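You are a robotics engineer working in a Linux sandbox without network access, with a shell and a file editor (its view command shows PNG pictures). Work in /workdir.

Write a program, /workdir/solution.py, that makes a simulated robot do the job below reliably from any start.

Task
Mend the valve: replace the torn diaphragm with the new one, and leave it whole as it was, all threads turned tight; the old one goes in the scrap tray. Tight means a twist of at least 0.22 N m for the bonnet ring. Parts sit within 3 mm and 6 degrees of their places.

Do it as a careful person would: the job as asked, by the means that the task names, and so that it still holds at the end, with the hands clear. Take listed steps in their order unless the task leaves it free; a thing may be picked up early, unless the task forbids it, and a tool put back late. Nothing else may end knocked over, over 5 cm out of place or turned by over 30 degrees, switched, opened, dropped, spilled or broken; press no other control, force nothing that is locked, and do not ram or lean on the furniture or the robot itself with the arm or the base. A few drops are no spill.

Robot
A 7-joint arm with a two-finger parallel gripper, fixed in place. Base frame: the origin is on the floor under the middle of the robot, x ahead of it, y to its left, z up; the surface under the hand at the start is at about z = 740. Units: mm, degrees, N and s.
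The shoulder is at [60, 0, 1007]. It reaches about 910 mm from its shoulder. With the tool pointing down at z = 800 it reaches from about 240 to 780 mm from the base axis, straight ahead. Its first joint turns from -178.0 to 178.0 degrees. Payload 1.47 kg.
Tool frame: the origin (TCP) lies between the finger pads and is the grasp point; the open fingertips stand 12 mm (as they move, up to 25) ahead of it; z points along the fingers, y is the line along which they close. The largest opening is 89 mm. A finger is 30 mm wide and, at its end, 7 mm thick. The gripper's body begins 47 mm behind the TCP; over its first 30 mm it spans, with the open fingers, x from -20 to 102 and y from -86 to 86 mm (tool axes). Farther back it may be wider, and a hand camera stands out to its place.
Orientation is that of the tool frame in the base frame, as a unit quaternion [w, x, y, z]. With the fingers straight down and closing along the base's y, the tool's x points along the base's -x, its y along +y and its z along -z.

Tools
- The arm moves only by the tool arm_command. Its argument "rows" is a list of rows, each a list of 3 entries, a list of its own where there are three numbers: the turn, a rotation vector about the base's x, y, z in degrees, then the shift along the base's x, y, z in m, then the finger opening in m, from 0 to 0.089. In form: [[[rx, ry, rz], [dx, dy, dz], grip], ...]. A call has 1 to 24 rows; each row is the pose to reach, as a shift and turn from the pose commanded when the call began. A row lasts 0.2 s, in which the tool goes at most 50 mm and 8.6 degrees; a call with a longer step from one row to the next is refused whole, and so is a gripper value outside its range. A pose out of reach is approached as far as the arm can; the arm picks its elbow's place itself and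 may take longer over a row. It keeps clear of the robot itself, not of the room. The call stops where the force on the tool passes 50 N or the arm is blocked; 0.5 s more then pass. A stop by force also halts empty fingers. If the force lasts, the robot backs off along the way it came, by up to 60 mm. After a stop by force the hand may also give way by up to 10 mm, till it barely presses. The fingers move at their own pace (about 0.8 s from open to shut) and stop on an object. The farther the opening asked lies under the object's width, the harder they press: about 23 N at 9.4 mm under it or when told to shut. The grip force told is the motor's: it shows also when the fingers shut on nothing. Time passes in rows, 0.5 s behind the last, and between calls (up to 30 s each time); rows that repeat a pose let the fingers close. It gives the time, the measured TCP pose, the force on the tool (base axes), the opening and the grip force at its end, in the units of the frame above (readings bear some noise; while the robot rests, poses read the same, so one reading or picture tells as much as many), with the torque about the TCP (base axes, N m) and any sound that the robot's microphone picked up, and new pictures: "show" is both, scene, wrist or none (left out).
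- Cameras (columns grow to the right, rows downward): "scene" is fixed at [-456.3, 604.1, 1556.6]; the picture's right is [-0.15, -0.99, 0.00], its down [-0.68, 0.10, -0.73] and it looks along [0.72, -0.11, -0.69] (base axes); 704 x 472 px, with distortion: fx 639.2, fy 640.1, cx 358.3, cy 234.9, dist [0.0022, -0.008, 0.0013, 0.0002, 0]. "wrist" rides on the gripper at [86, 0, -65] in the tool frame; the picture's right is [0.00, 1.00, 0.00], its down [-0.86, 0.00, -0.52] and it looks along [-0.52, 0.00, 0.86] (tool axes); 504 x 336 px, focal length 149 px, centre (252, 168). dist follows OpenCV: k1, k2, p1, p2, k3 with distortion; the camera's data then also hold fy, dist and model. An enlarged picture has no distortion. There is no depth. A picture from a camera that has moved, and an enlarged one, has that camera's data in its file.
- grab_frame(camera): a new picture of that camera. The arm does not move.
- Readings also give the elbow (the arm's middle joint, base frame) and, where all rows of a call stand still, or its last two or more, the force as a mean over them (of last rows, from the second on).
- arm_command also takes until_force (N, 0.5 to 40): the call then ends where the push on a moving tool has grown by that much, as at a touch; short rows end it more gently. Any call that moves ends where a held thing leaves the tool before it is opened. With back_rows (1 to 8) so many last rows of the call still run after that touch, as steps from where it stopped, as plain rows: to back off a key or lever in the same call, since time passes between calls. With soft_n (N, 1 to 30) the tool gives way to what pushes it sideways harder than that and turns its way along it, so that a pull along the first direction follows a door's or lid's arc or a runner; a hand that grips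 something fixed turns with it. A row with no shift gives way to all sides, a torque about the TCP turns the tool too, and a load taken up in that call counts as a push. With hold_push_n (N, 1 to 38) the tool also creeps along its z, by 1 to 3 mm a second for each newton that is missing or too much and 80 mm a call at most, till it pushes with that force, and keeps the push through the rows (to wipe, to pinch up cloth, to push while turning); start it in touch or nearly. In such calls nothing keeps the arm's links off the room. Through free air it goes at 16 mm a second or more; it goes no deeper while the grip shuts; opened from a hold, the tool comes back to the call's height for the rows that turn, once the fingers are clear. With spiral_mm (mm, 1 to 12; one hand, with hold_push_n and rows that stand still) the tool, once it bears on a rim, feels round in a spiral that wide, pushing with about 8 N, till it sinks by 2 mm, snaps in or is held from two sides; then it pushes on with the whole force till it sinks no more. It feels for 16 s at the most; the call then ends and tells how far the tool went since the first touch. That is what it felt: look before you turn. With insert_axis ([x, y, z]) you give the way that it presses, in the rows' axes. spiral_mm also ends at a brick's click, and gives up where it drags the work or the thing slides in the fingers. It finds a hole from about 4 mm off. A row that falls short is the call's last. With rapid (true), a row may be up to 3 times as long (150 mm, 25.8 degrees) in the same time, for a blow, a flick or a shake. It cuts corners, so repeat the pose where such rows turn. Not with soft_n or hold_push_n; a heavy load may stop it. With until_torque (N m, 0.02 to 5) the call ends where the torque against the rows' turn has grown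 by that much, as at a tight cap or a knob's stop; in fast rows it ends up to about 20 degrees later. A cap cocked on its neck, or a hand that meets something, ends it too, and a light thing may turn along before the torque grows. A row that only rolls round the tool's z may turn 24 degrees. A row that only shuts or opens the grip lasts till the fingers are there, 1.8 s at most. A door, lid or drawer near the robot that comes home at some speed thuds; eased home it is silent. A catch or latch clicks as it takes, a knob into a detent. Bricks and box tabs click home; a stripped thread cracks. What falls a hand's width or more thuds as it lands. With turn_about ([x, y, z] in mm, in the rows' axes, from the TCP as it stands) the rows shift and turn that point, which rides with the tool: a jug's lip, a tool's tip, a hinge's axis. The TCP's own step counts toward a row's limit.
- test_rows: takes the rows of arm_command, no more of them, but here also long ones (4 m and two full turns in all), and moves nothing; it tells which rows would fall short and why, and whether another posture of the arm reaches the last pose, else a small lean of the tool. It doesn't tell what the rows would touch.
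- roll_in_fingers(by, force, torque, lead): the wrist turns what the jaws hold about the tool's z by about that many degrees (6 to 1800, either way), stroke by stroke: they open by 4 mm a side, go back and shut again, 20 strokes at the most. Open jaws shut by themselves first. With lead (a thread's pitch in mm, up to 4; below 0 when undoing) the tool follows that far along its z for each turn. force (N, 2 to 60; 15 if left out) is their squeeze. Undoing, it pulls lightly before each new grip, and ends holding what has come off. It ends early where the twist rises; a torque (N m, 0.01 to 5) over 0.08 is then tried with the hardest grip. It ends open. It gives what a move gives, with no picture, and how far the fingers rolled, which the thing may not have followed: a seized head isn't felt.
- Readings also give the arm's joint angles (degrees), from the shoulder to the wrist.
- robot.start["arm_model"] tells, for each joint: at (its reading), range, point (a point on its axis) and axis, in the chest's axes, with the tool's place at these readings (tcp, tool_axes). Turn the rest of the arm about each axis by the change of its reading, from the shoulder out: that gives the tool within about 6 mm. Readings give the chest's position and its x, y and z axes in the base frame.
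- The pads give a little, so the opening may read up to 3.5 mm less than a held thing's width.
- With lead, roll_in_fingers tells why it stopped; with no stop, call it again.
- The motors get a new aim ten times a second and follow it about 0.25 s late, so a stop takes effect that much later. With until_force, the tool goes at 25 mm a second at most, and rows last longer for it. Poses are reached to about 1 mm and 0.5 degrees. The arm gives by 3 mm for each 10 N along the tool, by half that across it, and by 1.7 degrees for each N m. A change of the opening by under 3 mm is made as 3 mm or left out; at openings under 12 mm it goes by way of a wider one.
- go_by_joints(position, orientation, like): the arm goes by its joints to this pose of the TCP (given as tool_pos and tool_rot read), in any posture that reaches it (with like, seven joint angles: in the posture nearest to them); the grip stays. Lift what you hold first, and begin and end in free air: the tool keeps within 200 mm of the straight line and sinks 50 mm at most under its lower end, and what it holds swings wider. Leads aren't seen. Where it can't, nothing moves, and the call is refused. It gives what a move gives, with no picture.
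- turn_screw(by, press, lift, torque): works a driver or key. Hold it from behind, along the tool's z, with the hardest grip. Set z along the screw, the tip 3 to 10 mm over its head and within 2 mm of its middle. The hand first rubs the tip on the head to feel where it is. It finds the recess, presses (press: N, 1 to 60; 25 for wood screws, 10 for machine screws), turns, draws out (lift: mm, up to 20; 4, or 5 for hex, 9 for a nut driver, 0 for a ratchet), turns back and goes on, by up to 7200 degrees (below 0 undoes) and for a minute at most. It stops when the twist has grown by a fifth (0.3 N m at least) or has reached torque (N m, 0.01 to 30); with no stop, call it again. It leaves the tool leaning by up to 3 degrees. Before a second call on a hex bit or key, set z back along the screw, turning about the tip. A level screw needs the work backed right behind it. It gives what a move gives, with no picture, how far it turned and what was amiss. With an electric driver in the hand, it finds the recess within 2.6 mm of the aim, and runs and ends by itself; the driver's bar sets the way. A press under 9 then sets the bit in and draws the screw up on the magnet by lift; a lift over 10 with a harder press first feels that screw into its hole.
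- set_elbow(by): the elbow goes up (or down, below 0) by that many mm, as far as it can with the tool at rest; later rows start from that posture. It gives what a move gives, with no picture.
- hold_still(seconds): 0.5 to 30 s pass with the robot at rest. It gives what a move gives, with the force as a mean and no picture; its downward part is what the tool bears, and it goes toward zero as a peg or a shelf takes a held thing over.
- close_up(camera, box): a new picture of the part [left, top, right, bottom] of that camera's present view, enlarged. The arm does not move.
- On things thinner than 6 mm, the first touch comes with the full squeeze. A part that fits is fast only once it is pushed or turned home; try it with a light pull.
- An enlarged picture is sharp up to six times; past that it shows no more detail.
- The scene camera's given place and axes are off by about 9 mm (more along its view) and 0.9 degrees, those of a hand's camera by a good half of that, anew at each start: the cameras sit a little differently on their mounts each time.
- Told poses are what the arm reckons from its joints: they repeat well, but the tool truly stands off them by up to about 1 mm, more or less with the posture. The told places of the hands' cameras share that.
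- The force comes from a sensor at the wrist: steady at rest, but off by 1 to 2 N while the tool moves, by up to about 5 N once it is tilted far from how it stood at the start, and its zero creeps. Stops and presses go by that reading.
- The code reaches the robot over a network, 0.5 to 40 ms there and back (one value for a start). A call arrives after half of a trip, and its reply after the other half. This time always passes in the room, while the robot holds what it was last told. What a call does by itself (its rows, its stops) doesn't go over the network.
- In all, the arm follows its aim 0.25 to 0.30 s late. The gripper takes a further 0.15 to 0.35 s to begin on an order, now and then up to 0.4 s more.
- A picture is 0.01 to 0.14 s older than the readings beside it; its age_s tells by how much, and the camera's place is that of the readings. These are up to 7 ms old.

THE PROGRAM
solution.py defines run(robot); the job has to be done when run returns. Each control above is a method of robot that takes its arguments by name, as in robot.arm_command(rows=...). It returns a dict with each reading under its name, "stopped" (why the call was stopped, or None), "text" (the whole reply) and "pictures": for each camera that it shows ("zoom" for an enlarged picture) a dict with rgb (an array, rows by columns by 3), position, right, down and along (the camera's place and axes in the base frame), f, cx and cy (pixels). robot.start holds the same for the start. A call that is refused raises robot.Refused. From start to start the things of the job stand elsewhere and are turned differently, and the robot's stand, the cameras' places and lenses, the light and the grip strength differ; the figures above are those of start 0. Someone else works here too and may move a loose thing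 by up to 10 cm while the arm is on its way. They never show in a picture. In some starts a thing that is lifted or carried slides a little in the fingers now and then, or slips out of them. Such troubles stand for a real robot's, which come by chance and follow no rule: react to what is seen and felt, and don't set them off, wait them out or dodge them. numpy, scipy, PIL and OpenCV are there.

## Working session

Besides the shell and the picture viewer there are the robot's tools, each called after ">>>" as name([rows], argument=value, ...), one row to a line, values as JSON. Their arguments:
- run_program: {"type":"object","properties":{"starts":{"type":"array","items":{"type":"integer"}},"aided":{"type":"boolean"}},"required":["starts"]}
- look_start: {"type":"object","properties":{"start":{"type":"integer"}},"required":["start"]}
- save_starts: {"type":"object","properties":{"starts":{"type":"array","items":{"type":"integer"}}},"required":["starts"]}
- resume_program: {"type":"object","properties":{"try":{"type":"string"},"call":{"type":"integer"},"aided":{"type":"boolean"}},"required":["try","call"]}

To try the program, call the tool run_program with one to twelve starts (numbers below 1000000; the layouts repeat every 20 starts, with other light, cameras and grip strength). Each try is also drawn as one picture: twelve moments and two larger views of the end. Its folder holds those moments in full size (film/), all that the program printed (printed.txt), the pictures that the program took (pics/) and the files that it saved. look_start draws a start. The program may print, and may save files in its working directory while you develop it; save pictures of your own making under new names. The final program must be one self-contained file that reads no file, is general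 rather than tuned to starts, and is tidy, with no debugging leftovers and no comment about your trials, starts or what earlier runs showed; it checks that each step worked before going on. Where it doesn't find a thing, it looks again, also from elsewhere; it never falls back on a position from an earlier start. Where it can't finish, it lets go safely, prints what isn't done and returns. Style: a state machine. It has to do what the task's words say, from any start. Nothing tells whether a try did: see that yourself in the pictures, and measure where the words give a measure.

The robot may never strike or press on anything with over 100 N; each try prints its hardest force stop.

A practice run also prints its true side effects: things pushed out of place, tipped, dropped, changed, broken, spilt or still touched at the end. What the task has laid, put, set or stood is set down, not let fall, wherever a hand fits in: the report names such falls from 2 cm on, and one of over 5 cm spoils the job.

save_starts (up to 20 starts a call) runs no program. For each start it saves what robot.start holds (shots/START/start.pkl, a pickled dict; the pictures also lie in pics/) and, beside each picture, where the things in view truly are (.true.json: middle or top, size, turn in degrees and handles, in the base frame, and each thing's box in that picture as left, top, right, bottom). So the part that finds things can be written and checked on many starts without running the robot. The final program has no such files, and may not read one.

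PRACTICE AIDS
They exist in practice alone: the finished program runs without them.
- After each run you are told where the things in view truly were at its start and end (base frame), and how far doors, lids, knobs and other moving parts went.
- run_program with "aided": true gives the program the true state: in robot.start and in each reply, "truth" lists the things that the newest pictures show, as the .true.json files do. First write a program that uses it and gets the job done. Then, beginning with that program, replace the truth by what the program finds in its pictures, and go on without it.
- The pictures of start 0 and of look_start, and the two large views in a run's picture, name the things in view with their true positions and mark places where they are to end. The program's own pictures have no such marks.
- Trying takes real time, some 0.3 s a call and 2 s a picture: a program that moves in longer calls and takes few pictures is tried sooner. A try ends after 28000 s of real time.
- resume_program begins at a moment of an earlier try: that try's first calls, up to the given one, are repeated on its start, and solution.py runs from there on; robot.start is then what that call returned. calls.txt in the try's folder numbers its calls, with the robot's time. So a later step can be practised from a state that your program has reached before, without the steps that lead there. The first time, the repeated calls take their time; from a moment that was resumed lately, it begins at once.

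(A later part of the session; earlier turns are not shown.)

```bash
cd /workdir; cat src/d_job.py
```

```text
# ---------------------------------------------------------------- the job

HIGH = 1060.0               # the hand clears everything on the table from here
BOARD = TABLE + 12.0
TRAY_FLOOR = TABLE + 4.0
LEAFLETS = 122.0            # how far behind the valve's axis the leaflets begin
SLACK = 18.0                # how much wider than a part the fingers open round it
STEEPEST = 70.0             # the most that the hand can lean just over the table
THREAD_LEAD = 3.8
TWIST = 0.33                # N m, with a margin over the 0.22 that count as tight
FOUND = 0.33                # the least quality of a fit that counts as having seen the part

Grip = namedtuple("Grip", "aim width")


class Unfinished(Exception):
    """The job can't go on."""


class Part:
    """seat: height of its foot in the valve; entry: where the fit gets close on the way down;
    width, hold: the opening that holds it upright, and the fingertips' height over its foot;
    tilts: how it can lie when tipped; waist: the height and width at which it is taken then."""

    def __init__(self, name, shape, seat, entry, width, hold, tilts, waist=None, colour=None):
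        self.name, self.shape, self.colour = name, shape, colour
        self.seat, self.entry, self.width, self.hold = RIM + seat, RIM + entry, width, hold
        self.tilts, self.waist = tilts, waist or (12.0, width)
        self.radius, self.height = shape.outline.max(0)
        self.shapes = ((shape, 0.0),)
        self.spin = 30.0 if len(shape.phases) > 1 else 0.01
        self.pose = None
        self.in_valve = False
        self.turned = 0.0       # about the vertical, since it left the valve

    def middle(self):
        return self.pose.at + self.pose.axes[:, 2] * self.height / 2

    def tipped(self):
        return tilt(self.pose) > 30

    def skin(self):
        points = joined([circle(r, z) for r, z in self.shape.outline if r > 0])[0][::3]
        return points @ self.pose.axes.T + self.pose.at

    def rise(self, axes):
        """How high the middle of its foot is when it touches a level surface, turned so."""
        up = np.clip(axes[2, 2], -1, 1)
        return float((self.shape.outline @ [np.sqrt(1 - up * up), -up]).max())

    def lying(self, point):
        """The poses in which it can lie tipped on a level surface, over this point of it."""
        poses = []
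        for angle in self.tilts:
            for side in range(0, 360 if angle < 180 else 1, 15):
                axes = turn(angle * heading(side))
                at = level(point - axes[:, 2] * self.height / 2, point[2] + self.rise(axes))
                poses += spun(self.shape, Pose(at, axes))[::3]
        return poses


class Mender:
    """A state machine: each state does one thing, checks it and returns the next state."""

    def __init__(self, robot):
        self.arm = Arm(robot)
        self.first_views = [self.arm.lens, View(robot.start["pictures"]["scene"])]
        self.ring = Part("bonnet ring", NUT, -12, 8, 57.5, 3.5, (90, 180), colour="green")
        self.bonnet = Part("bonnet", CAP, 0, 10, 42.8, 6.0, (98, 124, 180))
        self.spring = Part("spring", COIL, -5, 10, 18.2, 16.5, (90,))
        self.support = Part("support ring", HOOP, -5, 0, 35.7, 6.5, (90,))
        self.torn = Part("torn diaphragm", DISC, -8, 0, 10.8, 9.5, (130, 180), (1.5, 33.0))
        self.new = Part("new diaphragm", DISC, -8, 0, 10.8, 9.5, (130, 180), (1.5, 33.0), "blue")
        upper = [self.ring, self.bonnet, self.spring, self.support]
        self.parts = upper + [self.torn, self.new]
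        scrap = [(self.torn, "tray")]       # comes again at the end, to make sure that it still lies there
        self.steps = ([(part, "table") for part in upper] + scrap
                      + [(part, "valve") for part in [self.new] + upper[::-1]] + scrap)
        self.tries = 0
        self.valve = self.frame = self.yaw = None     # the valve's axis, the bench's axes, the hand's usual yaw
        self.tray = self.overview = self.tiles = None
        self.plan = self.grasp = None                 # the planned grip; the held part's pose in the hand
        self.taken = []                               # spots on the table that proved not to be free

    @property
    def part(self):
        return self.steps[0][0]

    @property
    def goal(self):
        return self.steps[0][1]

    def run(self):
        state = self.find_valve
        try:
            while state:
                try:
                    state = state()
                except (Trouble, self.arm.robot.Refused) as trouble:
                    print(f"{state.__name__}: {trouble}")
                    self.count_try(trouble)
                    state = self.recover
        except Unfinished as reason:
            self.give_up(reason)

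    def count_try(self, reason):
        self.tries += 1
        if self.tries > 12:
            raise Unfinished(reason)

    # ------------------------------------------------------------ the bench

    def on_bench(self, away, left, z):
        return level(self.valve + self.frame @ [away, left, 0], z)

    def drawn_back(self, point, limit):
        """The point, brought forward so that it lies no more than limit behind the valve."""
        return point - self.frame[:, 0] * max(0, (point - self.valve) @ self.frame[:, 0] - limit)

    def in_front(self, point):
        away, left, _ = (point - self.valve) @ self.frame
        return -260 < away < LEAFLETS + 15 and abs(left) < 520

    def in_tray(self, point, margin):
        return (self.tray is not None and
                cv2.pointPolygonTest(self.tray.points, (float(point[0]), float(point[1])), True) > margin)

    def surface(self, point):
        away, left, _ = (point - self.valve) @ self.frame
        if abs(away) < 45 and abs(left) < 135:
            return BOARD
        return TRAY_FLOOR if self.in_tray(point, 0) else TABLE

    def other_parts(self):
        return [p for p in self.parts if p.pose is not None and p is not self.part]

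    def obstacles(self):
        """Points on all that the hand has to keep clear of."""
        fixed = [grid([-45, 45], span(135, 7.5), [BOARD]), grid(span(45, 7.5), [-135, 135], [BOARD]),
                 grid([-18, 0, 18], span(135, 7.5), [TABLE + 52]), circle(25, RIM)[0],
                 grid([-18, 0, 18], [-95, -78, -60], [RIM + 10]),
                 grid([LEAFLETS], span(440, 15), np.arange(1005, TABLE + 45, -30)),
                 grid(LEAFLETS + np.arange(0, 200, 30), span(440, 30), [1005])]
        points = [np.vstack(fixed) @ self.frame.T + level(self.valve, 0)]
        if self.tray is not None:
            rim = cv2.boxPoints(cv2.minAreaRect(self.tray.points))
            points += [line(level(a, TABLE + 20), level(b, TABLE + 20), 7)[0] for a, b in zip(rim, np.roll(rim, 1, 0))]
        return np.vstack(points + [p.skin() for p in self.other_parts()])

    def in_the_way(self):
        """What may hide the part in the valve."""
        return [(BODY, upright(self.valve, RIM))] + [(p.shape, p.pose) for p in self.other_parts() if p.in_valve]

    # ------------------------------------------------------------ ways and poses of the hand

    def travel_height(self):
        top = max([RIM + 16] + [p.pose.at[2] + p.height for p in self.parts if p.in_valve])
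        return top + 10 + max(26.0, self.grasp.at[2] + 4 if self.grasp else 0)

    def travel(self, aim):
        """Up, across above everything near the valve, and down; wide turns are made clear of the leaflets."""
        arm, height = self.arm, self.travel_height()
        if apart(arm.aim.at, aim.at) > 8 or abs(arm.aim.yaw - aim.yaw) > 10:
            start, end = (Aim(level(a.at, max(height, a.at[2])), a.yaw, min(a.lean, 0.0)) for a in (arm.aim, aim))
            way = [start, end]
            if abs(start.yaw - end.yaw) > 25:
                way[1:1] = [Aim(self.drawn_back(a.at, -5), a.yaw, 0.0) for a in way]
            for stop in way:
                self.approach(stop)
        self.approach(aim)

    def approach(self, aim):
        now = self.arm.aim
        if np.linalg.norm(now.at - aim.at) > 2 or np.hypot(now.yaw - aim.yaw, now.lean - aim.lean) > 1:
            self.arm.move(aim, step=28)

    def usual_yaw(self, point):
        return min(self.yaw, wrist_zero(point) + 158)

    def hover(self, point):
        """Goes over a point of the table, or as near to it as the leaflets and the arm's reach allow."""
        at = level(self.drawn_back(point, 30), self.travel_height())
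        at -= heading(wrist_zero(at)) * (apart(at, SHOULDER) - np.clip(apart(at, SHOULDER), 240, 680))
        self.travel(Aim(at, self.usual_yaw(at), 0.0))

    def go_to_overview(self, away=20, left=0, swing=0):
        self.arm.opening = WIDE
        at = self.on_bench(away, left, 1000)
        self.travel(Aim(at, min(bearing(self.frame[:, 0]) + 170 - swing, wrist_zero(at) + 158), 0.0))

    def straighten(self):
        """Puts the arm's posture right, high above the table and back from the valve."""
        zero = wrist_zero(self.valve)
        aim = Aim(level(SHOULDER + min(apart(self.valve, SHOULDER) - 60, 450) * heading(zero), HIGH), zero + 140, 0.0)
        (self.arm.move if self.frame is None else self.travel)(aim)
        self.arm.unswivel()

    def plan_grip(self):
        """Of the ways to take the part, the one in reach that is clearest and most like the usual one."""
        part, (at, axes) = self.part, self.part.pose
        zero, height, obstacles = wrist_zero(at), self.travel_height(), self.obstacles()
        yaws, leans = [self.usual_yaw(at)] + list(zero + span(160, 10)), (0.0, -5.0, -10.0, -15.0, -20.0)
        tip, width, aside, best_lean = at + axes[:, 2] * part.hold, part.width, 0.0, 0.0
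        if part.tipped():
            tip, width, aside, best_lean = at + axes[:, 2] * part.waist[0], part.waist[1], 8.0, -20.0
            tip = level(tip, max(tip[2] - 8, self.surface(tip) + 2))
            if tilt(part.pose) < 160:
                yaws = [zero + np.clip(wrap(bearing(axes[:, 2]) - zero), -170, 170)]
        elif part.in_valve:
            yaws, leans = yaws[:1], leans[:1]
        rated = []
        for yaw, lean in itertools.product(yaws, leans):
            aim = Aim(tip + aside * heading(yaw) - UP * lean / (5 if part.tipped() else 10), yaw, lean)
            aim = aim._replace(at=aim.at - aim.axes[:, 2] * fingertip(width))
            if max(aim.reach(), aim._replace(at=level(aim.at, height)).reach()) < 714:
                gap = clearance(aim, width + SLACK, obstacles)
                rated.append((abs(yaw - self.yaw) / 30 + abs(lean - best_lean) / 2
                              + 3 * max(0, 4 - gap) + 0.3 * max(0, 12 - gap), aim))
        if not rated:
            raise Unfinished(f"the {part.name} is out of reach")
        return Grip(min(rated, key=lambda item: item[0])[1], width)

    def pitch(self):
        """The lean of the hand that has the held part upright."""
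        axis = self.grasp.axes[:, 2]
        return wrap(np.degrees(np.arctan2(axis[0], -axis[2])) - 90) + 90

    def aim_to_put(self, point, yaw):
        """The hand's pose that has the held part on this point, as upright as it needs to be and can be."""
        aim = Aim(point, yaw, float(np.clip(self.pitch(), -25, 0 if self.goal == "tray" else STEEPEST)))
        return aim._replace(at=point - aim.axes @ self.grasp.at + UP * self.part.rise(aim.axes @ self.grasp.axes))

    def free_spot(self):
        """The nearest plain piece of table with room for the held part and the hand, and the yaw for it."""
        obstacles = self.obstacles()
        low = obstacles[obstacles[:, 2] < RIM + 12]
        others = [p.middle() for p in self.other_parts()]
        busy = (np.linalg.norm(self.overview.field, axis=2) > 0.5).astype(np.float32)
        patch = np.array([p for p in grid(span(45, 3), span(45, 3), [0]) if np.hypot(p[0], p[1]) < 45])
        rated = []
        for away, left in grid([-155, -125, -95, -50, 0], span(320, 15)):
            spot = self.on_bench(away, left, TABLE)
            if (self.surface(spot) != TABLE or np.hypot(*(low - spot)[:, :2].T).min() < 48
                    or any(apart(spot, other) < 84 for other in others + self.taken)):
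                continue
            clutter = sample(busy, self.overview.project(spot + patch)).mean()
            steep = self.pitch() > 30 and self.goal != "tray"
            best_yaw = wrist_zero(spot) if steep else self.yaw
            for yaw in best_yaw + span(40, 20) if steep else [self.usual_yaw(spot)]:
                aim = self.aim_to_put(spot, yaw)
                if 300 < aim.reach() < 680 and clearance(aim, self.plan.width + SLACK, obstacles) > 8:
                    rated.append((np.hypot(away, left) + 2 * max(0, -95 - away) + 2000 * clutter
                                  + 2 * abs(yaw - best_yaw), spot, yaw))
        if not rated:
            raise Unfinished(f"there is no room on the table for the {self.part.name}")
        return min(rated, key=lambda item: item[0])[1:]

    def held(self):
        """The held part's pose on the bench."""
        hand = self.arm.hand
        return Pose(hand.at + hand.axes @ self.grasp.at, hand.axes @ self.grasp.axes)

    def holding(self):
        return self.grasp is not None and self.plan.width - 4.5 < self.arm.width < self.plan.width + 4

    def check_hold(self):
        if not self.holding():
            raise Trouble(f"the {self.part.name} has left the fingers")

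    # ------------------------------------------------------------ seeing

    def take_tiles(self):
        return [self.arm.look(self.on_bench(-45, left, TABLE), 150) for left in (0, 290, -290)]

    def see_tray(self, view):
        patches = [p for p in colour_patches(view, "red", TABLE + 16) if 9000 < p.area < 20000 and self.in_front(p.at)]
        if patches:
            self.tray = min(patches, key=lambda p: abs(p.area - 13600))
        return bool(patches)

    def see_resting(self, view, near, within, maybe_tipped):
        """The part on the table, the board or in the tray, near a point, as (quality, pose)."""
        part, fits = self.part, [(0.0, None)]
        step, coarse = max(0.9, within / 40), max(1.2, within / 30)
        for z in {self.surface(near + shift) for shift in grid(*[span(within, within / 2)] * 2, [0])}:
            shifts = grid(span(within, step), span(within, step), [0])
            guesses = scan(view, part.shapes, spun(part.shape, upright(near, z)), shifts, step)
            found = [best_fit([view], part.shapes, guesses, [5, 5, 0.01, 0.01, 0.01, part.spin])]
            if maybe_tipped:
                shifts = grid(span(within, coarse), span(within, coarse), [0])
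                guesses = scan(view, part.shapes, part.lying(level(near, z)), shifts, coarse, keep=8)
                seen, pose = best_fit([view], part.shapes, guesses, [5, 5, 0.5, 12, 12, 15])
                found.append((seen - 0.03, pose))
            fits += [(seen - 0.15 * (self.surface(pose.at) != z), pose) for seen, pose in found
< truncated lines 297-378 >
...project(pose.at), RIM)
                    return self.calibrate
            if side is not None:
                arm.move(Aim(level(SHOULDER + 450 * heading(side), HIGH + 40), side + 150, 0.0))
                views = [arm.look(arm.hand.at, 1000), arm.look_from_room()]
        raise Unfinished("the valve isn't to be seen")

    def calibrate(self):
        arm, views, zero = self.arm, [], wrist_zero(self.valve)
        self.straighten()
        arm.move(Aim(level(self.valve, 1000), zero + 155, 0.0))
        for height, half, yaws in ((930, 58, (155, 65)), (877, 42, (65, -25, -115, 155))):
            for yaw in yaws:
                arm.move(Aim(level(self.valve, height), zero + yaw, 0.0))
                views.append(arm.look(self.valve + 13 * UP, half))
            arm.mount_error, self.valve, seen = calibrate(views, self.valve)
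            if min(seen) < 0.25:
                arm.mount_error = np.zeros(6)
                raise Trouble("the views of the valve don't agree")
        for part in self.parts[:-1]:
            part.pose, part.in_valve = upright(self.valve, part.seat), True
        return self.survey

    def survey(self):
        """Finds the way the pipe runs, the tray and the new diaphragm, and keeps pictures of the bare table."""
        arm, zero = self.arm, wrist_zero(self.valve)
        arm.move(Aim(level(self.valve, 1000), zero + 155, 0.0))
        view = arm.look(level(self.valve, BOARD), 160)
        strip = np.array([p for p in grid(span(48, 2), span(135, 5), [TABLE + 20]) if abs(p[1]) > 35])
        ways = [turn(UP * (zero + swing)) for swing in span(90, 1.0)]
        self.frame = max(ways, key=lambda way: view.agreement(*view.trace(strip @ way.T + level(self.valve, 0),
                                                                          way[:, 1])).mean())
        self.yaw = min(bearing(self.frame[:, 0]) + 150, zero + 150)
        self.go_to_overview()
        self.tiles = self.take_tiles()
        self.overview = arm.look(arm.hand.at, 1000)
        self.see_tray(self.overview)
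        patches = [p for p in colour_patches(self.overview, "blue", TABLE + 3)
                   if 120 < p.area < 1600 and self.in_front(p.at)]
        if patches:
            self.new.pose = upright(max(patches, key=lambda p: p.area).at, TABLE)
        return self.locate

    def search(self):
        """Looks for a part that isn't where it was: in the valve if it was near it, then over the whole table."""
        part, arm = self.part, self.arm
        self.count_try(f"the {part.name} isn't to be found")
        last, least = part.pose, FOUND if part.in_valve else FOUND + 0.12
        part.pose, part.in_valve = None, False
        if last is not None and apart(last.at, self.valve) < 60:
            for yaw in (self.yaw, self.yaw - 70):
                self.travel(Aim(level(self.valve, self.travel_height()), yaw, 0.0))
                seen, pose = self.see_in_valve(arm.look(level(self.valve, part.seat + part.height / 2), 45))
                if seen > least:
                    part.pose, part.in_valve = pose, True
                    self.plan = self.plan_grip()
                    return self.grip
        for away, left, swing in ((20, 0, 0), (-20, 170, 60), (-20, -170, 30)):
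            self.go_to_overview(away, left, swing)
            self.see_tray(arm.look(arm.hand.at, 1000))
            views, places = self.take_tiles(), []
            if part.colour:
                places += [p.at for view in views + [arm.look_from_room()]
                           for p in colour_patches(view, part.colour, TABLE + 6) if 120 < p.area < 4500]
            if left == 0:
                places += changes(self.tiles, views)[:12] + ([last.at] if last else [])
            tried = [p.middle() for p in self.other_parts()]
            for place in filter(self.in_front, places):
                if all(apart(place, other) > 22 for other in tried):
                    tried.append(place)
                    self.hover(place)
                    seen, pose = self.see_resting(arm.look(level(place, TABLE + 9), 70), place, 35, True)
                    if seen > FOUND:
                        part.pose = pose
                        return self.locate
        raise Unfinished(f"the {part.name} isn't to be found")

    def locate(self):
        """Goes over the part and looks until two looks agree on where it is."""
        part, arm = self.part, self.arm
        if part.pose is None:
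            return self.search
        if arm.swivelled():
            self.straighten()
        for count in range(8):
            self.plan = self.plan_grip()
            arm.opening = self.plan.width + SLACK
            close = max(part.skin()[:, 2].max() + 45, TABLE + 75)
            aim = self.plan.aim
            self.travel(aim._replace(at=level(aim.at, close if count or part.in_valve else self.travel_height())))
            if part.in_valve:
                view = arm.look(part.middle(), 40)
                seen, pose = self.see_in_valve(view)
            else:
                view = arm.look(part.middle(), 45 if count else 75)
                seen, pose = self.see_resting(view, part.middle(), 20 if count else 50, part.tipped())
            if seen < FOUND:
                return self.search
            moved, part.pose = apart(pose.at, part.pose.at), pose
            if part.in_valve:
                self.see_seat(view)
            elif self.scrapped():
                return self.next_step
            if part.in_valve or (count and moved < 2):
                self.plan = self.plan_grip()
                return self.grip
        raise Trouble(f"the {part.name} doesn't come to rest")

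    def scrapped(self):
        return (self.goal == "tray" and self.see_tray(self.arm.look(self.arm.hand.at, 1000))
                and self.in_tray(self.part.middle(), 18))

    # ------------------------------------------------------------ states: handling

    def grip(self):
        part, arm, aim = self.part, self.arm, self.plan.aim
        arm.opening = self.plan.width + SLACK
        self.travel(aim._replace(at=level(aim.at, arm.aim.at[2])))
        arm.move(aim.raised(3), step=10, until_force=4)
        arm.settle(aim.raised(3), 15, 0.35 if part.in_valve else 0.6)
        arm.shift(UP * (aim.at[2] - arm.hand.at[2]), until_force=4)
        if arm.hand.at[2] > aim.at[2] + 2.5:
            raise Trouble(f"the fingers met something beside the {part.name}")
        hand = arm.hand
        arm.set_fingers(self.plan.width - 14)
        self.grasp = Pose((part.pose.at - hand.at) @ hand.axes * [1, 0, 1], hand.axes.T @ part.pose.axes)
        if not self.holding():
            self.grasp = None
            raise Trouble(f"the fingers missed the {part.name}")
        if part is self.ring and part.in_valve:
            return self.check_twist if self.goal == "valve" and self.seated(part.pose) else self.unscrew
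        return self.lift

    def unscrew(self):
        arm, self.grasp, grasp = self.arm, None, self.grasp
        for _ in range(4):
            arm.set_fingers(self.ring.width + SLACK)
            arm.move(Aim(level(self.plan.aim.at, arm.aim.at[2]), wrist_zero(self.valve) + 30, 0.0))
            if "come off" in arm.roll(by=-1200, force=min(30 + 10 * self.tries, 60), lead=-THREAD_LEAD):
                self.grasp, arm.opening = grasp, self.ring.width - 14
                return self.lift
        raise Trouble("the bonnet ring hasn't come off")

    def lift(self):
        part, arm = self.part, self.arm
        stopped = arm.shift(UP * 30, step=10, until_force=min(20 + 5 * self.tries, 38))
        self.check_hold()
        if stopped:
            self.grasp = None
            raise Trouble(f"the {part.name} holds fast")
        part.in_valve = False
        if self.goal == "tray":
            return self.discard
        return self.park if self.goal == "table" or self.pitch() > 30 else self.insert

    def set_down(self, spot, yaw):
        """Lowers the held part onto the surface at a spot until it touches, and lets go."""
        part, arm = self.part, self.arm
        self.travel(self.aim_to_put(spot + 48 * UP, yaw))
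        self.check_hold()
        self.see_grasp()
        self.taken.append(spot)
        arm.move(self.aim_to_put(spot + 6 * UP, yaw), step=5, until_force=3)
        touched = arm.shift(UP * -14, step=1, until_force=2)
        self.check_hold()
        if not touched:
            raise Trouble(f"the {part.name} met no surface")
        self.taken.pop()
        at, axes = self.held()
        self.let_go(upright(at, spot[2]) if tilt(Pose(at, axes)) < 60 else Pose(at, axes))

    def let_go(self, pose):
        part, arm = self.part, self.arm
        part.turned += arm.aim.yaw - self.plan.aim.yaw
        part.pose, self.grasp = pose, None
        arm.set_fingers(self.plan.width + SLACK)
        arm.shift(UP * max(part.skin()[:, 2].max() + 45 - arm.hand.at[2], 30), step=20)
        arm.wait(0.5)

    def park(self):
        """Sets the part on the table; one that was taken lying is swung up onto its foot on the way."""
        self.set_down(*self.free_spot())
        return self.check_resting

    def discard(self):
        arm = self.arm
        places = [self.on_bench(-20, left, TABLE) for left in (-170, 0, 170, -340)]
        for place in ([self.tray.at] if self.tray else []) + places:
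            self.hover(place)
            self.check_hold()
            if self.see_tray(arm.look(arm.hand.at, 1000)):
                self.set_down(level(self.tray.at, TRAY_FLOOR), self.usual_yaw(self.tray.at))
                return self.check_resting
        raise Unfinished("the scrap tray isn't to be seen")

    def check_resting(self):
        part = self.part
        was_tipped = abs(self.arm.aim.lean) > 30 or part.tipped()
        seen, pose = self.see_resting(self.arm.look(part.middle(), 50), part.middle(), 20, was_tipped)
        if seen < FOUND:
            return self.search
        part.pose = pose
        if self.scrapped() or (self.goal == "table" and not part.tipped()):
            return self.next_step
        self.count_try(f"the {part.name} can't be brought to the {self.goal}")
        return self.locate

    def insert(self):
        """Sets the held part over the valve and feels it in, trying again a little aside where it catches."""
        part, arm, yaw = self.part, self.arm, self.yaw
        if part is self.bonnet:
            yaw = float(np.clip(self.plan.aim.yaw - part.turned, yaw - 100, wrist_zero(self.valve) + 170))
        self.travel(self.aim_to_put(level(self.valve, RIM + 45 if part is self.ring else part.entry + 14), yaw))
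        for count in range(9):
            self.check_hold()
            if not self.see_grasp() and self.tries < 6:
                return self.park
            axis = (self.valve + self.bonnet.pose.at) / 2 if part is self.ring else self.valve
            aside = min(0.6 * count, 0.5 + 0.1 * count) * heading(yaw + 180 * count + 45 * (count // 3))
            above = self.aim_to_put(level(axis + aside, part.entry + 1), yaw)
            arm.move(above.raised(1), step=5, until_force=4)
            arm.settle(above, self.grasp.at[2], 0.25)
            lowest = RIM - 2 if part is self.ring else part.seat
            if not arm.shift(UP * -6, step=0.5, until_force=1.5):
                arm.shift(UP * (lowest - 3 - self.held().at[2]), step=0.7, until_force=2)
            self.check_hold()
            if self.held().at[2] < max(part.entry - 5.5, lowest + 2):
                part.in_valve = True
                if part is self.ring:
                    return self.screw_on
                self.let_go(upright(self.valve, part.seat))
                return self.check_seated
            arm.shift(UP * (part.entry + 6 - self.held().at[2]), step=5)
        raise Trouble(f"the {part.name} doesn't go in")

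    def check_seated(self):
        part = self.part
        view = self.arm.look(part.middle(), 40)
        seen, pose = self.see_in_valve(view)
        if seen < FOUND:
            return self.search
        part.pose = pose
        if not self.seated(pose):
            raise Trouble(f"the {part.name} isn't seated")
        self.see_seat(view)
        return self.next_step

    def screw_on(self):
        """Runs the ring down its thread; whether it is home and tight shows when it is taken again."""
        self.grasp, self.ring.pose = None, upright(self.valve, self.ring.seat)
        for _ in range(3):
            if self.arm.roll(by=1200, force=20, lead=THREAD_LEAD, torque=TWIST):
                break
        self.let_go(self.ring.pose)
        self.count_try("the bonnet ring doesn't go home and tight")
        return self.locate

    def check_twist(self):
        """Turns the ring on by small steps until it bears the twist; single readings scatter, so a mean counts."""
        self.grasp, twists = None, [0.0] * 8
        self.arm.set_fingers(0)
        for _ in range(36):
            twists = twists[1:] + [self.arm.wring(1.5)]
            if np.mean(twists) > TWIST:
                self.let_go(self.ring.pose)
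                print(f"The bonnet ring bears a twist of {np.mean(twists):.2f} N m.")
                return self.check_seated
        return self.screw_on

    def next_step(self):
        if len(self.steps) == 1:
            self.go_to_overview()
            print("The valve is mended.")
            return None
        self.steps.pop(0)
        self.tries = 0
        return self.locate

    # ------------------------------------------------------------ states: when things go wrong

    def recover(self):
        part, arm = self.part, self.arm
        if self.frame is None:
            arm.shift(UP * max(0, HIGH - arm.hand.at[2]))
            self.first_views = [arm.look(arm.hand.at, 1000), arm.look_from_room()]
            return self.find_valve
        arm.wait(1.0)
        if self.holding():
            return self.lift
        lost = self.grasp is not None
        if lost:
            part.pose, self.grasp = self.held(), None
        arm.set_fingers(max(arm.width, self.plan.width + SLACK if self.plan else 0))
        arm.shift(UP * max(0, self.travel_height() - arm.hand.at[2]), step=20)
        return self.search if lost else self.locate

    def give_up(self, reason):
        """Sets down what is held, takes the hand away and tells what is left."""
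        arm = self.arm
        try:
            if self.holding():
                arm.shift(UP * 30, step=10)
                self.set_down(*self.free_spot())
        except (Trouble, Unfinished, arm.robot.Refused) as trouble:
            print(f"While letting go: {trouble}")
            arm.shift(UP * (TABLE + 20 - arm.hand.at[2]), step=2, until_force=3)
        arm.set_fingers(arm.width + SLACK)
        arm.shift(UP * max(0, 950 - arm.hand.at[2]))
        left = ", ".join(f"{part.name} to the {goal}" for part, goal in self.steps[:-1] or self.steps)
        print(f"Stopped: {reason}. Not done: {left}.")


def run(robot):
    Mender(robot).run()
```

```bash
cd /workdir; cat src/a_vision.py src/b_colour.py
```

```text
import itertools
from collections import namedtuple

import cv2
import numpy as np
from scipy.spatial.transform import Rotation

UP = np.array([0.0, 0.0, 1.0])
TABLE = 740.0
RIM = TABLE + 72.0          # the mouth of the valve's body

Pose = namedtuple("Pose", "at axes")     # origin, and a matrix with the axes as columns


def unit(v):
    return v / np.maximum(np.linalg.norm(v, axis=-1, keepdims=True), 1e-9)


def turn(vector):
    """The matrix of a rotation vector in degrees."""
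    return Rotation.from_rotvec(np.asarray(vector, float), degrees=True).as_matrix()


def heading(degrees):
    return turn(UP * degrees)[:, 0]


def bearing(v):
    return np.degrees(np.arctan2(v[1], v[0]))


def wrap(degrees):
    return (degrees + 180.0) % 360.0 - 180.0


def level(point, z):
    return np.array([point[0], point[1], z], float)


def apart(a, b):
    return float(np.hypot(a[0] - b[0], a[1] - b[1]))


def upright(point, z):
    return Pose(level(point, z), np.eye(3))


def tilt(pose):
    return float(np.degrees(np.arccos(np.clip(pose.axes[2, 2], -1, 1))))


def grid(*axes):
    return np.array(list(itertools.product(*axes)), float)


def span(half, step):
    return np.arange(-np.floor(half / step), np.floor(half / step) + 1) * step


def fingertip(opening):
    """How far the fingertips stand ahead of the TCP."""
    return float(np.interp(opening, [0, 18, 36, 58, 75, 89], [24.6, 25.5, 24.7, 21.5, 17.4, 12.4]))


# ---------------------------------------------------------------- shapes

def circle(radius, z):
    a = np.linspace(0, 2 * np.pi, int(24 + 2 * radius), endpoint=False)
    return (np.c_[radius * np.cos(a), radius * np.sin(a), np.full(len(a), z)],
            np.c_[-np.sin(a), np.cos(a), np.zeros(len(a))])


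def line(start, end, step):
    start, end = np.array(start, float), np.array(end, float)
    count = max(2, int(np.linalg.norm(end - start) / step))
    return np.linspace(start, end, count + 2)[1:-1], np.tile(unit(end - start), (count, 1))


def joined(curves):
    return tuple(np.vstack(c) for c in zip(*curves))


class Turned:
    """A round part: its outline in (radius, height), and the corners and walls that show as edges."""
    phases = (0,)

    def __init__(self, outline, corners, walls=()):
        self.outline = np.array(outline, float)
        self.circles = joined([circle(*outline[i]) for i in corners])
        self.walls = [(outline[i][0], outline[i][1], outline[i + 1][1]) for i in walls]
        solid = np.zeros((1000, 400), np.uint8)
        cv2.fillPoly(solid, [np.round((self.outline + [0, 30]) * 10).astype(np.int32)], 1)
        self.solid = cv2.erode(solid, np.ones((5, 5), np.uint8), borderType=cv2.BORDER_REFLECT)

    def edges(self, eye):
        curves = [self.circles]
        for radius, low, high in self.walls:
            far = np.hypot(eye[0], eye[1])
            if far > 1.2 * radius:
                for side in (1, -1):
                    foot = radius * heading(bearing(eye) + side * np.degrees(np.arccos(radius / far)))
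                    curves.append(line(foot + low * UP, foot + high * UP, 2.0))
        return joined(curves)

    def hides(self, points, eye):
        steps = np.r_[0.6, 1.2, np.arange(2.0, 70.0)]
        rays = points[:, None] + unit(eye - points)[:, None] * steps[:, None]
        r = np.minimum(np.hypot(rays[..., 0], rays[..., 1]) * 10, 399).astype(int)
        z = np.clip((rays[..., 2] + 30) * 10, 0, 999).astype(int)
        return self.solid[z, r].any(1)


class Coil:
    """The spring: five turns of wire between two flat rings."""
    phases = range(0, 360, 30)

    def __init__(self, radius=8.3, wire=0.7, height=26.0, turns=5):
        a = np.linspace(0, 2 * np.pi * turns, 22 * turns)
        rise = (height - 2 * wire) / a[-1]
        helix = (np.c_[radius * np.cos(a), radius * np.sin(a), wire + rise * a],
                 unit(np.c_[-np.sin(a), np.cos(a), np.full(len(a), rise / radius)]))
        self.centre, self.along = joined([helix, circle(radius, wire), circle(radius, height - wire)])
        self.outline = np.array([(radius + wire, 0), (radius + wire, height)])
        self.wire = wire

    def edges(self, eye):
        side = self.wire * unit(np.cross(self.along, eye - self.centre))
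        return joined([(self.centre + side, self.along), (self.centre - side, self.along)])

    def hides(self, points, eye):
        return np.zeros(len(points), bool)


BODY = Turned([(0, -29), (24.6, -29), (24.6, -1.2), (23.6, 0), (19.9, 0), (18.7, -1.3), (18.7, -8), (0, -8)],
              corners=(2, 3, 4, 5))
DISC = Turned([(0, 0), (18, 0.35), (18.1, 2.2), (17.7, 2.85), (13.5, 2.8), (12, 3.4), (10.5, 2.8), (6.63, 2.85),
               (6.63, 16.3), (5.1, 18), (0, 18)], corners=(1, 2, 3, 5, 7, 8, 9), walls=(7,))
HOOP = Turned([(14.2, 0), (17.1, 0), (18.1, 1.2), (18.1, 14.25), (17.1, 15.3), (13.95, 15)],
              corners=(0, 2, 3, 4, 5), walls=(2,))
CAP = Turned([(0, 0), (24.5, 0), (24.5, 3.3), (21.65, 4), (21.65, 23), (19.8, 25.6), (10.9, 26), (10.9, 39),
              (9.9, 40), (0, 40)], corners=(1, 2, 3, 4, 5, 7, 8), walls=(3,))
NUT = Turned([(25, 0), (28.9, 0), (28.9, 19.8), (28, 21.2), (22.4, 21), (22.4, 18), (25, 18)],
             corners=(1, 2, 3, 4), walls=(1,))
COIL = Coil()


# ---------------------------------------------------------------- pictures

def sample(image, pixels):
    """The image's values at these pixels, zero outside of it."""
    flat = pixels.reshape(-1, 2).astype(np.float32)
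    padded = np.vstack([flat, np.zeros((-len(flat) % 1000, 2), np.float32)]).reshape(-1, 1000, 2)
    values = cv2.remap(image, padded, None, cv2.INTER_LINEAR).reshape(padded.shape[0] * 1000, -1)
    return values[:len(flat)].reshape(*pixels.shape[:-1], -1)


class View:
    """A picture with its camera, the hand that may hide part of it, and the field of its edges."""

    def __init__(self, picture, hand=None, opening=0.0, mount_error=np.zeros(6)):
        self.rgb, self.f = picture["rgb"], picture["f"]
        self.centre = np.array([picture["cx"], picture["cy"]]) - 0.5
        self.size = np.array(self.rgb.shape[1::-1])
        axes = np.array([picture["right"], picture["down"], picture["along"]])
        self.told = Pose(np.array(picture["position"], float), Rotation.from_matrix(axes.T).as_matrix())
        self.hand, self.opening = hand, opening
        self.correct(mount_error)
        smooth = cv2.GaussianBlur(np.sqrt(self.rgb.astype(np.float32) + 4), (0, 0), 0.9)
        gx, gy = cv2.Sobel(smooth, -1, 1, 0) / 8, cv2.Sobel(smooth, -1, 0, 1) / 8
        xx, yy, xy = (gx * gx).sum(2), (gy * gy).sum(2), (gx * gy).sum(2)
        grain = np.float32(12 * np.median(xx + yy) + 1e-3)
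        self.strength = np.dstack([xx - yy, 2 * xy]) / grain
        self.field = np.dstack([xx - yy, 2 * xy]) / (xx + yy + grain)[..., None]

    def correct(self, mount_error):
        self.eye = self.told.at + self.told.axes @ mount_error[:3]
        self.axes = self.told.axes @ turn(mount_error[3:])

    def project(self, points):
        local = (points - self.eye) @ self.axes
        return local[..., :2] / np.maximum(local[..., 2:], 1e-3) * self.f + self.centre

    def lift(self, pixels, z):
        """Where the rays through these pixels come to height z."""
        flat = (np.asarray(pixels, float) - self.centre) / self.f
        rays = np.concatenate([flat, np.ones_like(flat[..., :1])], -1) @ self.axes.T
        return self.eye + rays * ((z - self.eye[2]) / np.minimum(rays[..., 2:], -1e-3))

    def scale(self, point):
        """Pixels to the millimetre at this point."""
        return self.f / max((point - self.eye) @ self.axes[:, 2], 1.0)

    def shows(self, points):
        """Which points lie in the picture and aren't behind the hand."""
        pixels = self.project(points)
        seen = (pixels > 3).all(-1) & (pixels < self.size - 4).all(-1)
        if self.hand is not None:
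            start = (points - self.hand.at) @ self.hand.axes
            way = (self.eye - points) @ self.hand.axes
            pad, tip = self.opening / 2 + 0.2, fingertip(self.opening)
            boxes = (((-16, pad, -60), (16, pad + 8.5, tip + 0.7)), ((-16, pad, -60), (16, pad + 18, tip - 16)),
                     ((-25, -1, -100), (25, 80, -40)))
            for (low, high), side in itertools.product(boxes, (1, -1)):
                mirror = np.array([1, side, 1])
                a, b = ((np.array(c) - start * mirror) / (way * mirror + 1e-9) for c in (low, high))
                seen &= np.minimum(np.maximum(a, b).min(-1), 1) <= np.maximum(np.minimum(a, b).max(-1), 0)
        return seen

    def trace(self, points, tangents):
        """The pixels of points on edges, and the edges' normals there."""
        pixels = self.project(points)
        along = unit(self.project(points + 0.1 * tangents) - pixels)
        return pixels, along[..., ::-1] * [-1, 1]

    def agreement(self, pixels, normals, field=None):
        """How well the picture has edges with these normals at these pixels, from -1 to 1."""
        values = sample(self.field if field is None else field, pixels)
        nx, ny = normals[..., 0], normals[..., 1]
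        return values[..., 0] * (nx * nx - ny * ny) + values[..., 1] * 2 * nx * ny

    def nearest_edges(self, pixels, normals, reach):
        """How many pixels along each normal the nearest good edge lies, and its weight."""
        steps = span(reach + 0.5, 0.5)
        along = pixels[:, None] + steps[:, None] * normals[:, None]
        height = np.sqrt(np.maximum(self.agreement(along, normals[:, None], self.strength), 0))
        inner = height[:, 1:-1]
        peaks = (inner >= height[:, :-2]) & (inner > height[:, 2:])
        merit = peaks * inner / (inner + 1.5) * np.exp(-1.5 * (steps[1:-1] / reach) ** 2)
        best = merit.argmax(1) + 1
        a, b, c = (height[np.arange(len(best)), best + k] for k in (-1, 0, 1))
        offset = steps[best] + np.clip(0.25 * (a - c) / np.minimum(a - 2 * b + c, -1e-6), -0.5, 0.5)
        return offset, (merit.max(1) > 0) * b * b / (b * b + 1) / (1 + (3 * offset / reach) ** 2)


# ---------------------------------------------------------------- fitting shapes to pictures

def outline_in(view, shapes, pose, others=()):
    """The visible edge points and their tangents, for (shape, height) pairs stacked at a pose."""
    placed = [(shape, Pose(pose.at + z * pose.axes[:, 2], pose.axes)) for shape, z in shapes]
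    curves = []
    for shape, (at, axes) in placed:
        points, tangents = shape.edges(np.linalg.solve(axes, view.eye - at))
        curves.append((points @ axes.T + at, tangents @ axes.T))
    points, tangents = joined(curves)
    seen = view.shows(points)
    for shape, (at, axes) in placed + list(others):
        seen &= ~shape.hides(np.linalg.solve(axes, (points - at).T).T, np.linalg.solve(axes, view.eye - at))
    return points[seen], tangents[seen]


def quality(views, shapes, pose, others=()):
    """The share of the shapes' edges that the pictures show at this pose."""
    values = [view.agreement(*view.trace(*edges)) for view in views
              for edges in [outline_in(view, shapes, pose, others)] if len(edges[0])]
    return float(sum(v.sum() for v in values) / max(sum(len(v) for v in values), 60 * len(views)))


def scan(view, shapes, poses, shifts, step, others=(), keep=4):
    """The few distinct shifted poses at which the edges agree best with the picture."""
    blurred = cv2.GaussianBlur(view.field, (0, 0), max(0.55 * step * view.scale(poses[0].at), 0.6))
    found = []
    for pose in poses:
        points, tangents = outline_in(view, shapes, pose, others)
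        if len(points) < 15:
            continue
        thin = max(1, len(points) // 110)
        points, normals = points[::thin], view.trace(points[::thin], tangents[::thin])[1]
        score = np.concatenate([view.agreement(view.project(points + some[:, None]), normals, blurred).mean(1)
                                for some in np.array_split(shifts, len(shifts) // 4000 + 1)])
        for _ in range(keep):
            best = score.argmax()
            found.append((score[best], Pose(pose.at + shifts[best], pose.axes)))
            score[np.linalg.norm(shifts - shifts[best], axis=1) < 2.5 * step] = -1
    return [pose for _, pose in sorted(found, key=lambda item: -item[0])[:keep]]


def edge_errors(view, points, tangents, reach):
    """For each point: the pixels to its edge, their weight, and their change as the point moves."""
    pixels, normals = view.trace(points, tangents)
    offset, weight = view.nearest_edges(pixels, normals, max(2.0, reach * view.scale(points.mean(0))))
    local = (points - view.eye) @ view.axes
    slope = np.c_[normals, -(normals * local[:, :2]).sum(1) / local[:, 2]] * view.f / local[:, 2:]
    return offset, weight, slope @ view.axes.T


def refine(views, shapes, pose, freedom, others=(), frame=np.eye(3), reaches=(1.5, 1.0, 0.7, 0.5, 0.4, 0.4)):
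    """Draws a pose onto the edges; freedom gives its leeway along (mm) and about (degrees) the frame's axes."""
    prior, moved = np.diag(4.0 / np.square(freedom)), np.zeros(6)
    for reach in reaches:
        normal, pull = prior.copy(), -prior @ moved
        for view in views:
            points, tangents = outline_in(view, shapes, pose, others)
            if len(points) > 10:
                offset, weight, slope = edge_errors(view, points, tangents, reach)
                rows = np.hstack([slope @ frame, np.radians(np.cross(points - pose.at, slope)) @ frame])
                normal += rows.T @ (rows * weight[:, None])
                pull += rows.T @ (weight * offset)
        step = np.linalg.solve(normal, pull)
        moved += step
        pose = Pose(pose.at + frame @ step[:3], turn(frame @ step[3:]) @ pose.axes)
    return pose


def best_fit(views, shapes, guesses, freedom, others=(), frame=np.eye(3)):
    """The best of the refined guesses, as (quality, pose)."""
    poses = [refine(views, shapes, guess, freedom, others, frame) for guess in guesses]
    return max(((quality(views, shapes, pose, others), pose) for pose in poses),
               key=lambda item: item[0], default=(0.0, None))


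def spun(shape, pose):
    """The pose at each turn about its own axis that makes the shape look different."""
    return [Pose(pose.at, pose.axes @ turn(UP * phase)) for phase in shape.phases]


WHOLE_VALVE = ((NUT, -12.0), (CAP, 0.0))


def calibrate(views, valve):
    """The hand camera's mounting error and the valve's axis, from views all round the shut valve."""
    def rows_for(view, points, slope):
        about = np.radians(np.cross(points - view.eye, slope))
        return np.hstack([-slope @ view.told.axes, -about @ view.told.axes, slope[:, :2]])

    seen_at = []
    for view in views:
        view.correct(np.zeros(6))
        pose = upright(valve, RIM)
        frame = np.c_[view.axes[:, :2], unit(pose.at + 15 * UP - view.eye)]
        shifts = grid(span(30, 1.2), span(30, 1.2), span(20, 5.0)) @ frame.T
        guesses = scan(view, WHOLE_VALVE, [pose], shifts, 1.2)
        seen_at.append(best_fit([view], WHOLE_VALVE, guesses, [5, 5, 5, 0.5, 0.5, 0.01])[1] or pose)
    prior, state = np.diag([0.1, 0.1, 0.05, 10, 10, 10, 0.01, 0.01]), np.zeros(8)
    for reach in (None,) * 5 + (1.2, 0.8, 0.6, 0.5, 0.4, 0.4):
        normal, pull = prior.copy(), -prior @ state
        pose = upright(valve[:2] + state[6:], RIM)
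        for view, seen in zip(views, seen_at):
            view.correct(state[:6])
            points, tangents = outline_in(view, WHOLE_VALVE, pose)
            if len(points) < 10:
                continue
            offset, weight, slope = edge_errors(view, points, tangents, reach or 1.0)
            if reach is None:
                pixels, normals = view.trace(points, tangents)
                view.correct(np.zeros(6))
                offset = ((view.project((points - pose.at) @ seen.axes.T + seen.at) - pixels) * normals).sum(1)
                weight = np.full(len(offset), 1 / (1 + np.abs(offset).mean()))
            rows = rows_for(view, points, slope)
            normal += rows.T @ (rows * weight[:, None])
            pull += rows.T @ (weight * offset)
        state += np.linalg.solve(normal, pull)
    for view in views:
        view.correct(state[:6])
    pose = upright(valve[:2] + state[6:], RIM)
    return state[:6], pose.at, [quality([view], WHOLE_VALVE, pose) for view in views]


# ---------------------------------------------------------------- finding things by colour

Patch = namedtuple("Patch", "at area points")


def colour_patches(view, colour, z):
    """The patches of a colour, laid onto the level plane at height z (area in square millimetres)."""
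    light = cv2.GaussianBlur(view.rgb.astype(np.float32), (0, 0), 0.8)
    red, green, blue = np.moveaxis(np.log(light + 6), 2, 0)
    mask = {"green": (green - red > 0.25) & (green - blue > 0.12),
            "blue": (blue - red > 0.4) & (blue - green > 0.2),
            "red": (red - green > 0.6) & (red - 2 * green + blue > 0.5)}[colour]
    mask = cv2.morphologyEx(mask.astype(np.uint8), cv2.MORPH_CLOSE, np.ones((3, 3), np.uint8))
    count, labels, stats, _ = cv2.connectedComponentsWithStats(mask)
    patches = []
    for label in range(1, count):
        if stats[label, cv2.CC_STAT_AREA] >= 10:
            points = view.lift(np.argwhere(labels == label)[:, ::-1], z)
            hull = cv2.convexHull(points[:, :2].astype(np.float32))[:, 0]
            patches.append(Patch(level((hull.min(0) + hull.max(0)) / 2, z), cv2.contourArea(hull), hull))
    return patches


def changes(before, after):
    """The places on the table where the later views have edges that the earlier ones lack, strongest first."""
    found = []
    for old, new in zip(before, after):
        rows, columns = np.mgrid[:new.size[1], :new.size[0]]
        pixels = old.project(new.lift(np.dstack([columns, rows]), TABLE))
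        known = cv2.dilate(sample(np.linalg.norm(old.field, axis=2), pixels)[..., 0], np.ones((5, 5), np.uint8))
        known[((pixels < 2) | (pixels > old.size - 3)).any(2)] = 1
        fresh = cv2.GaussianBlur(np.maximum(np.linalg.norm(new.field, axis=2) - known - 0.15, 0), (0, 0), 9)
        peaks = (fresh == cv2.dilate(fresh, np.ones((25, 25), np.uint8))) & (fresh > 0.008)
        found += [(fresh[row, column], new.lift([column, row], TABLE + 9)) for row, column in np.argwhere(peaks)]
    return [place for _, place in sorted(found, key=lambda item: -item[0])]
```

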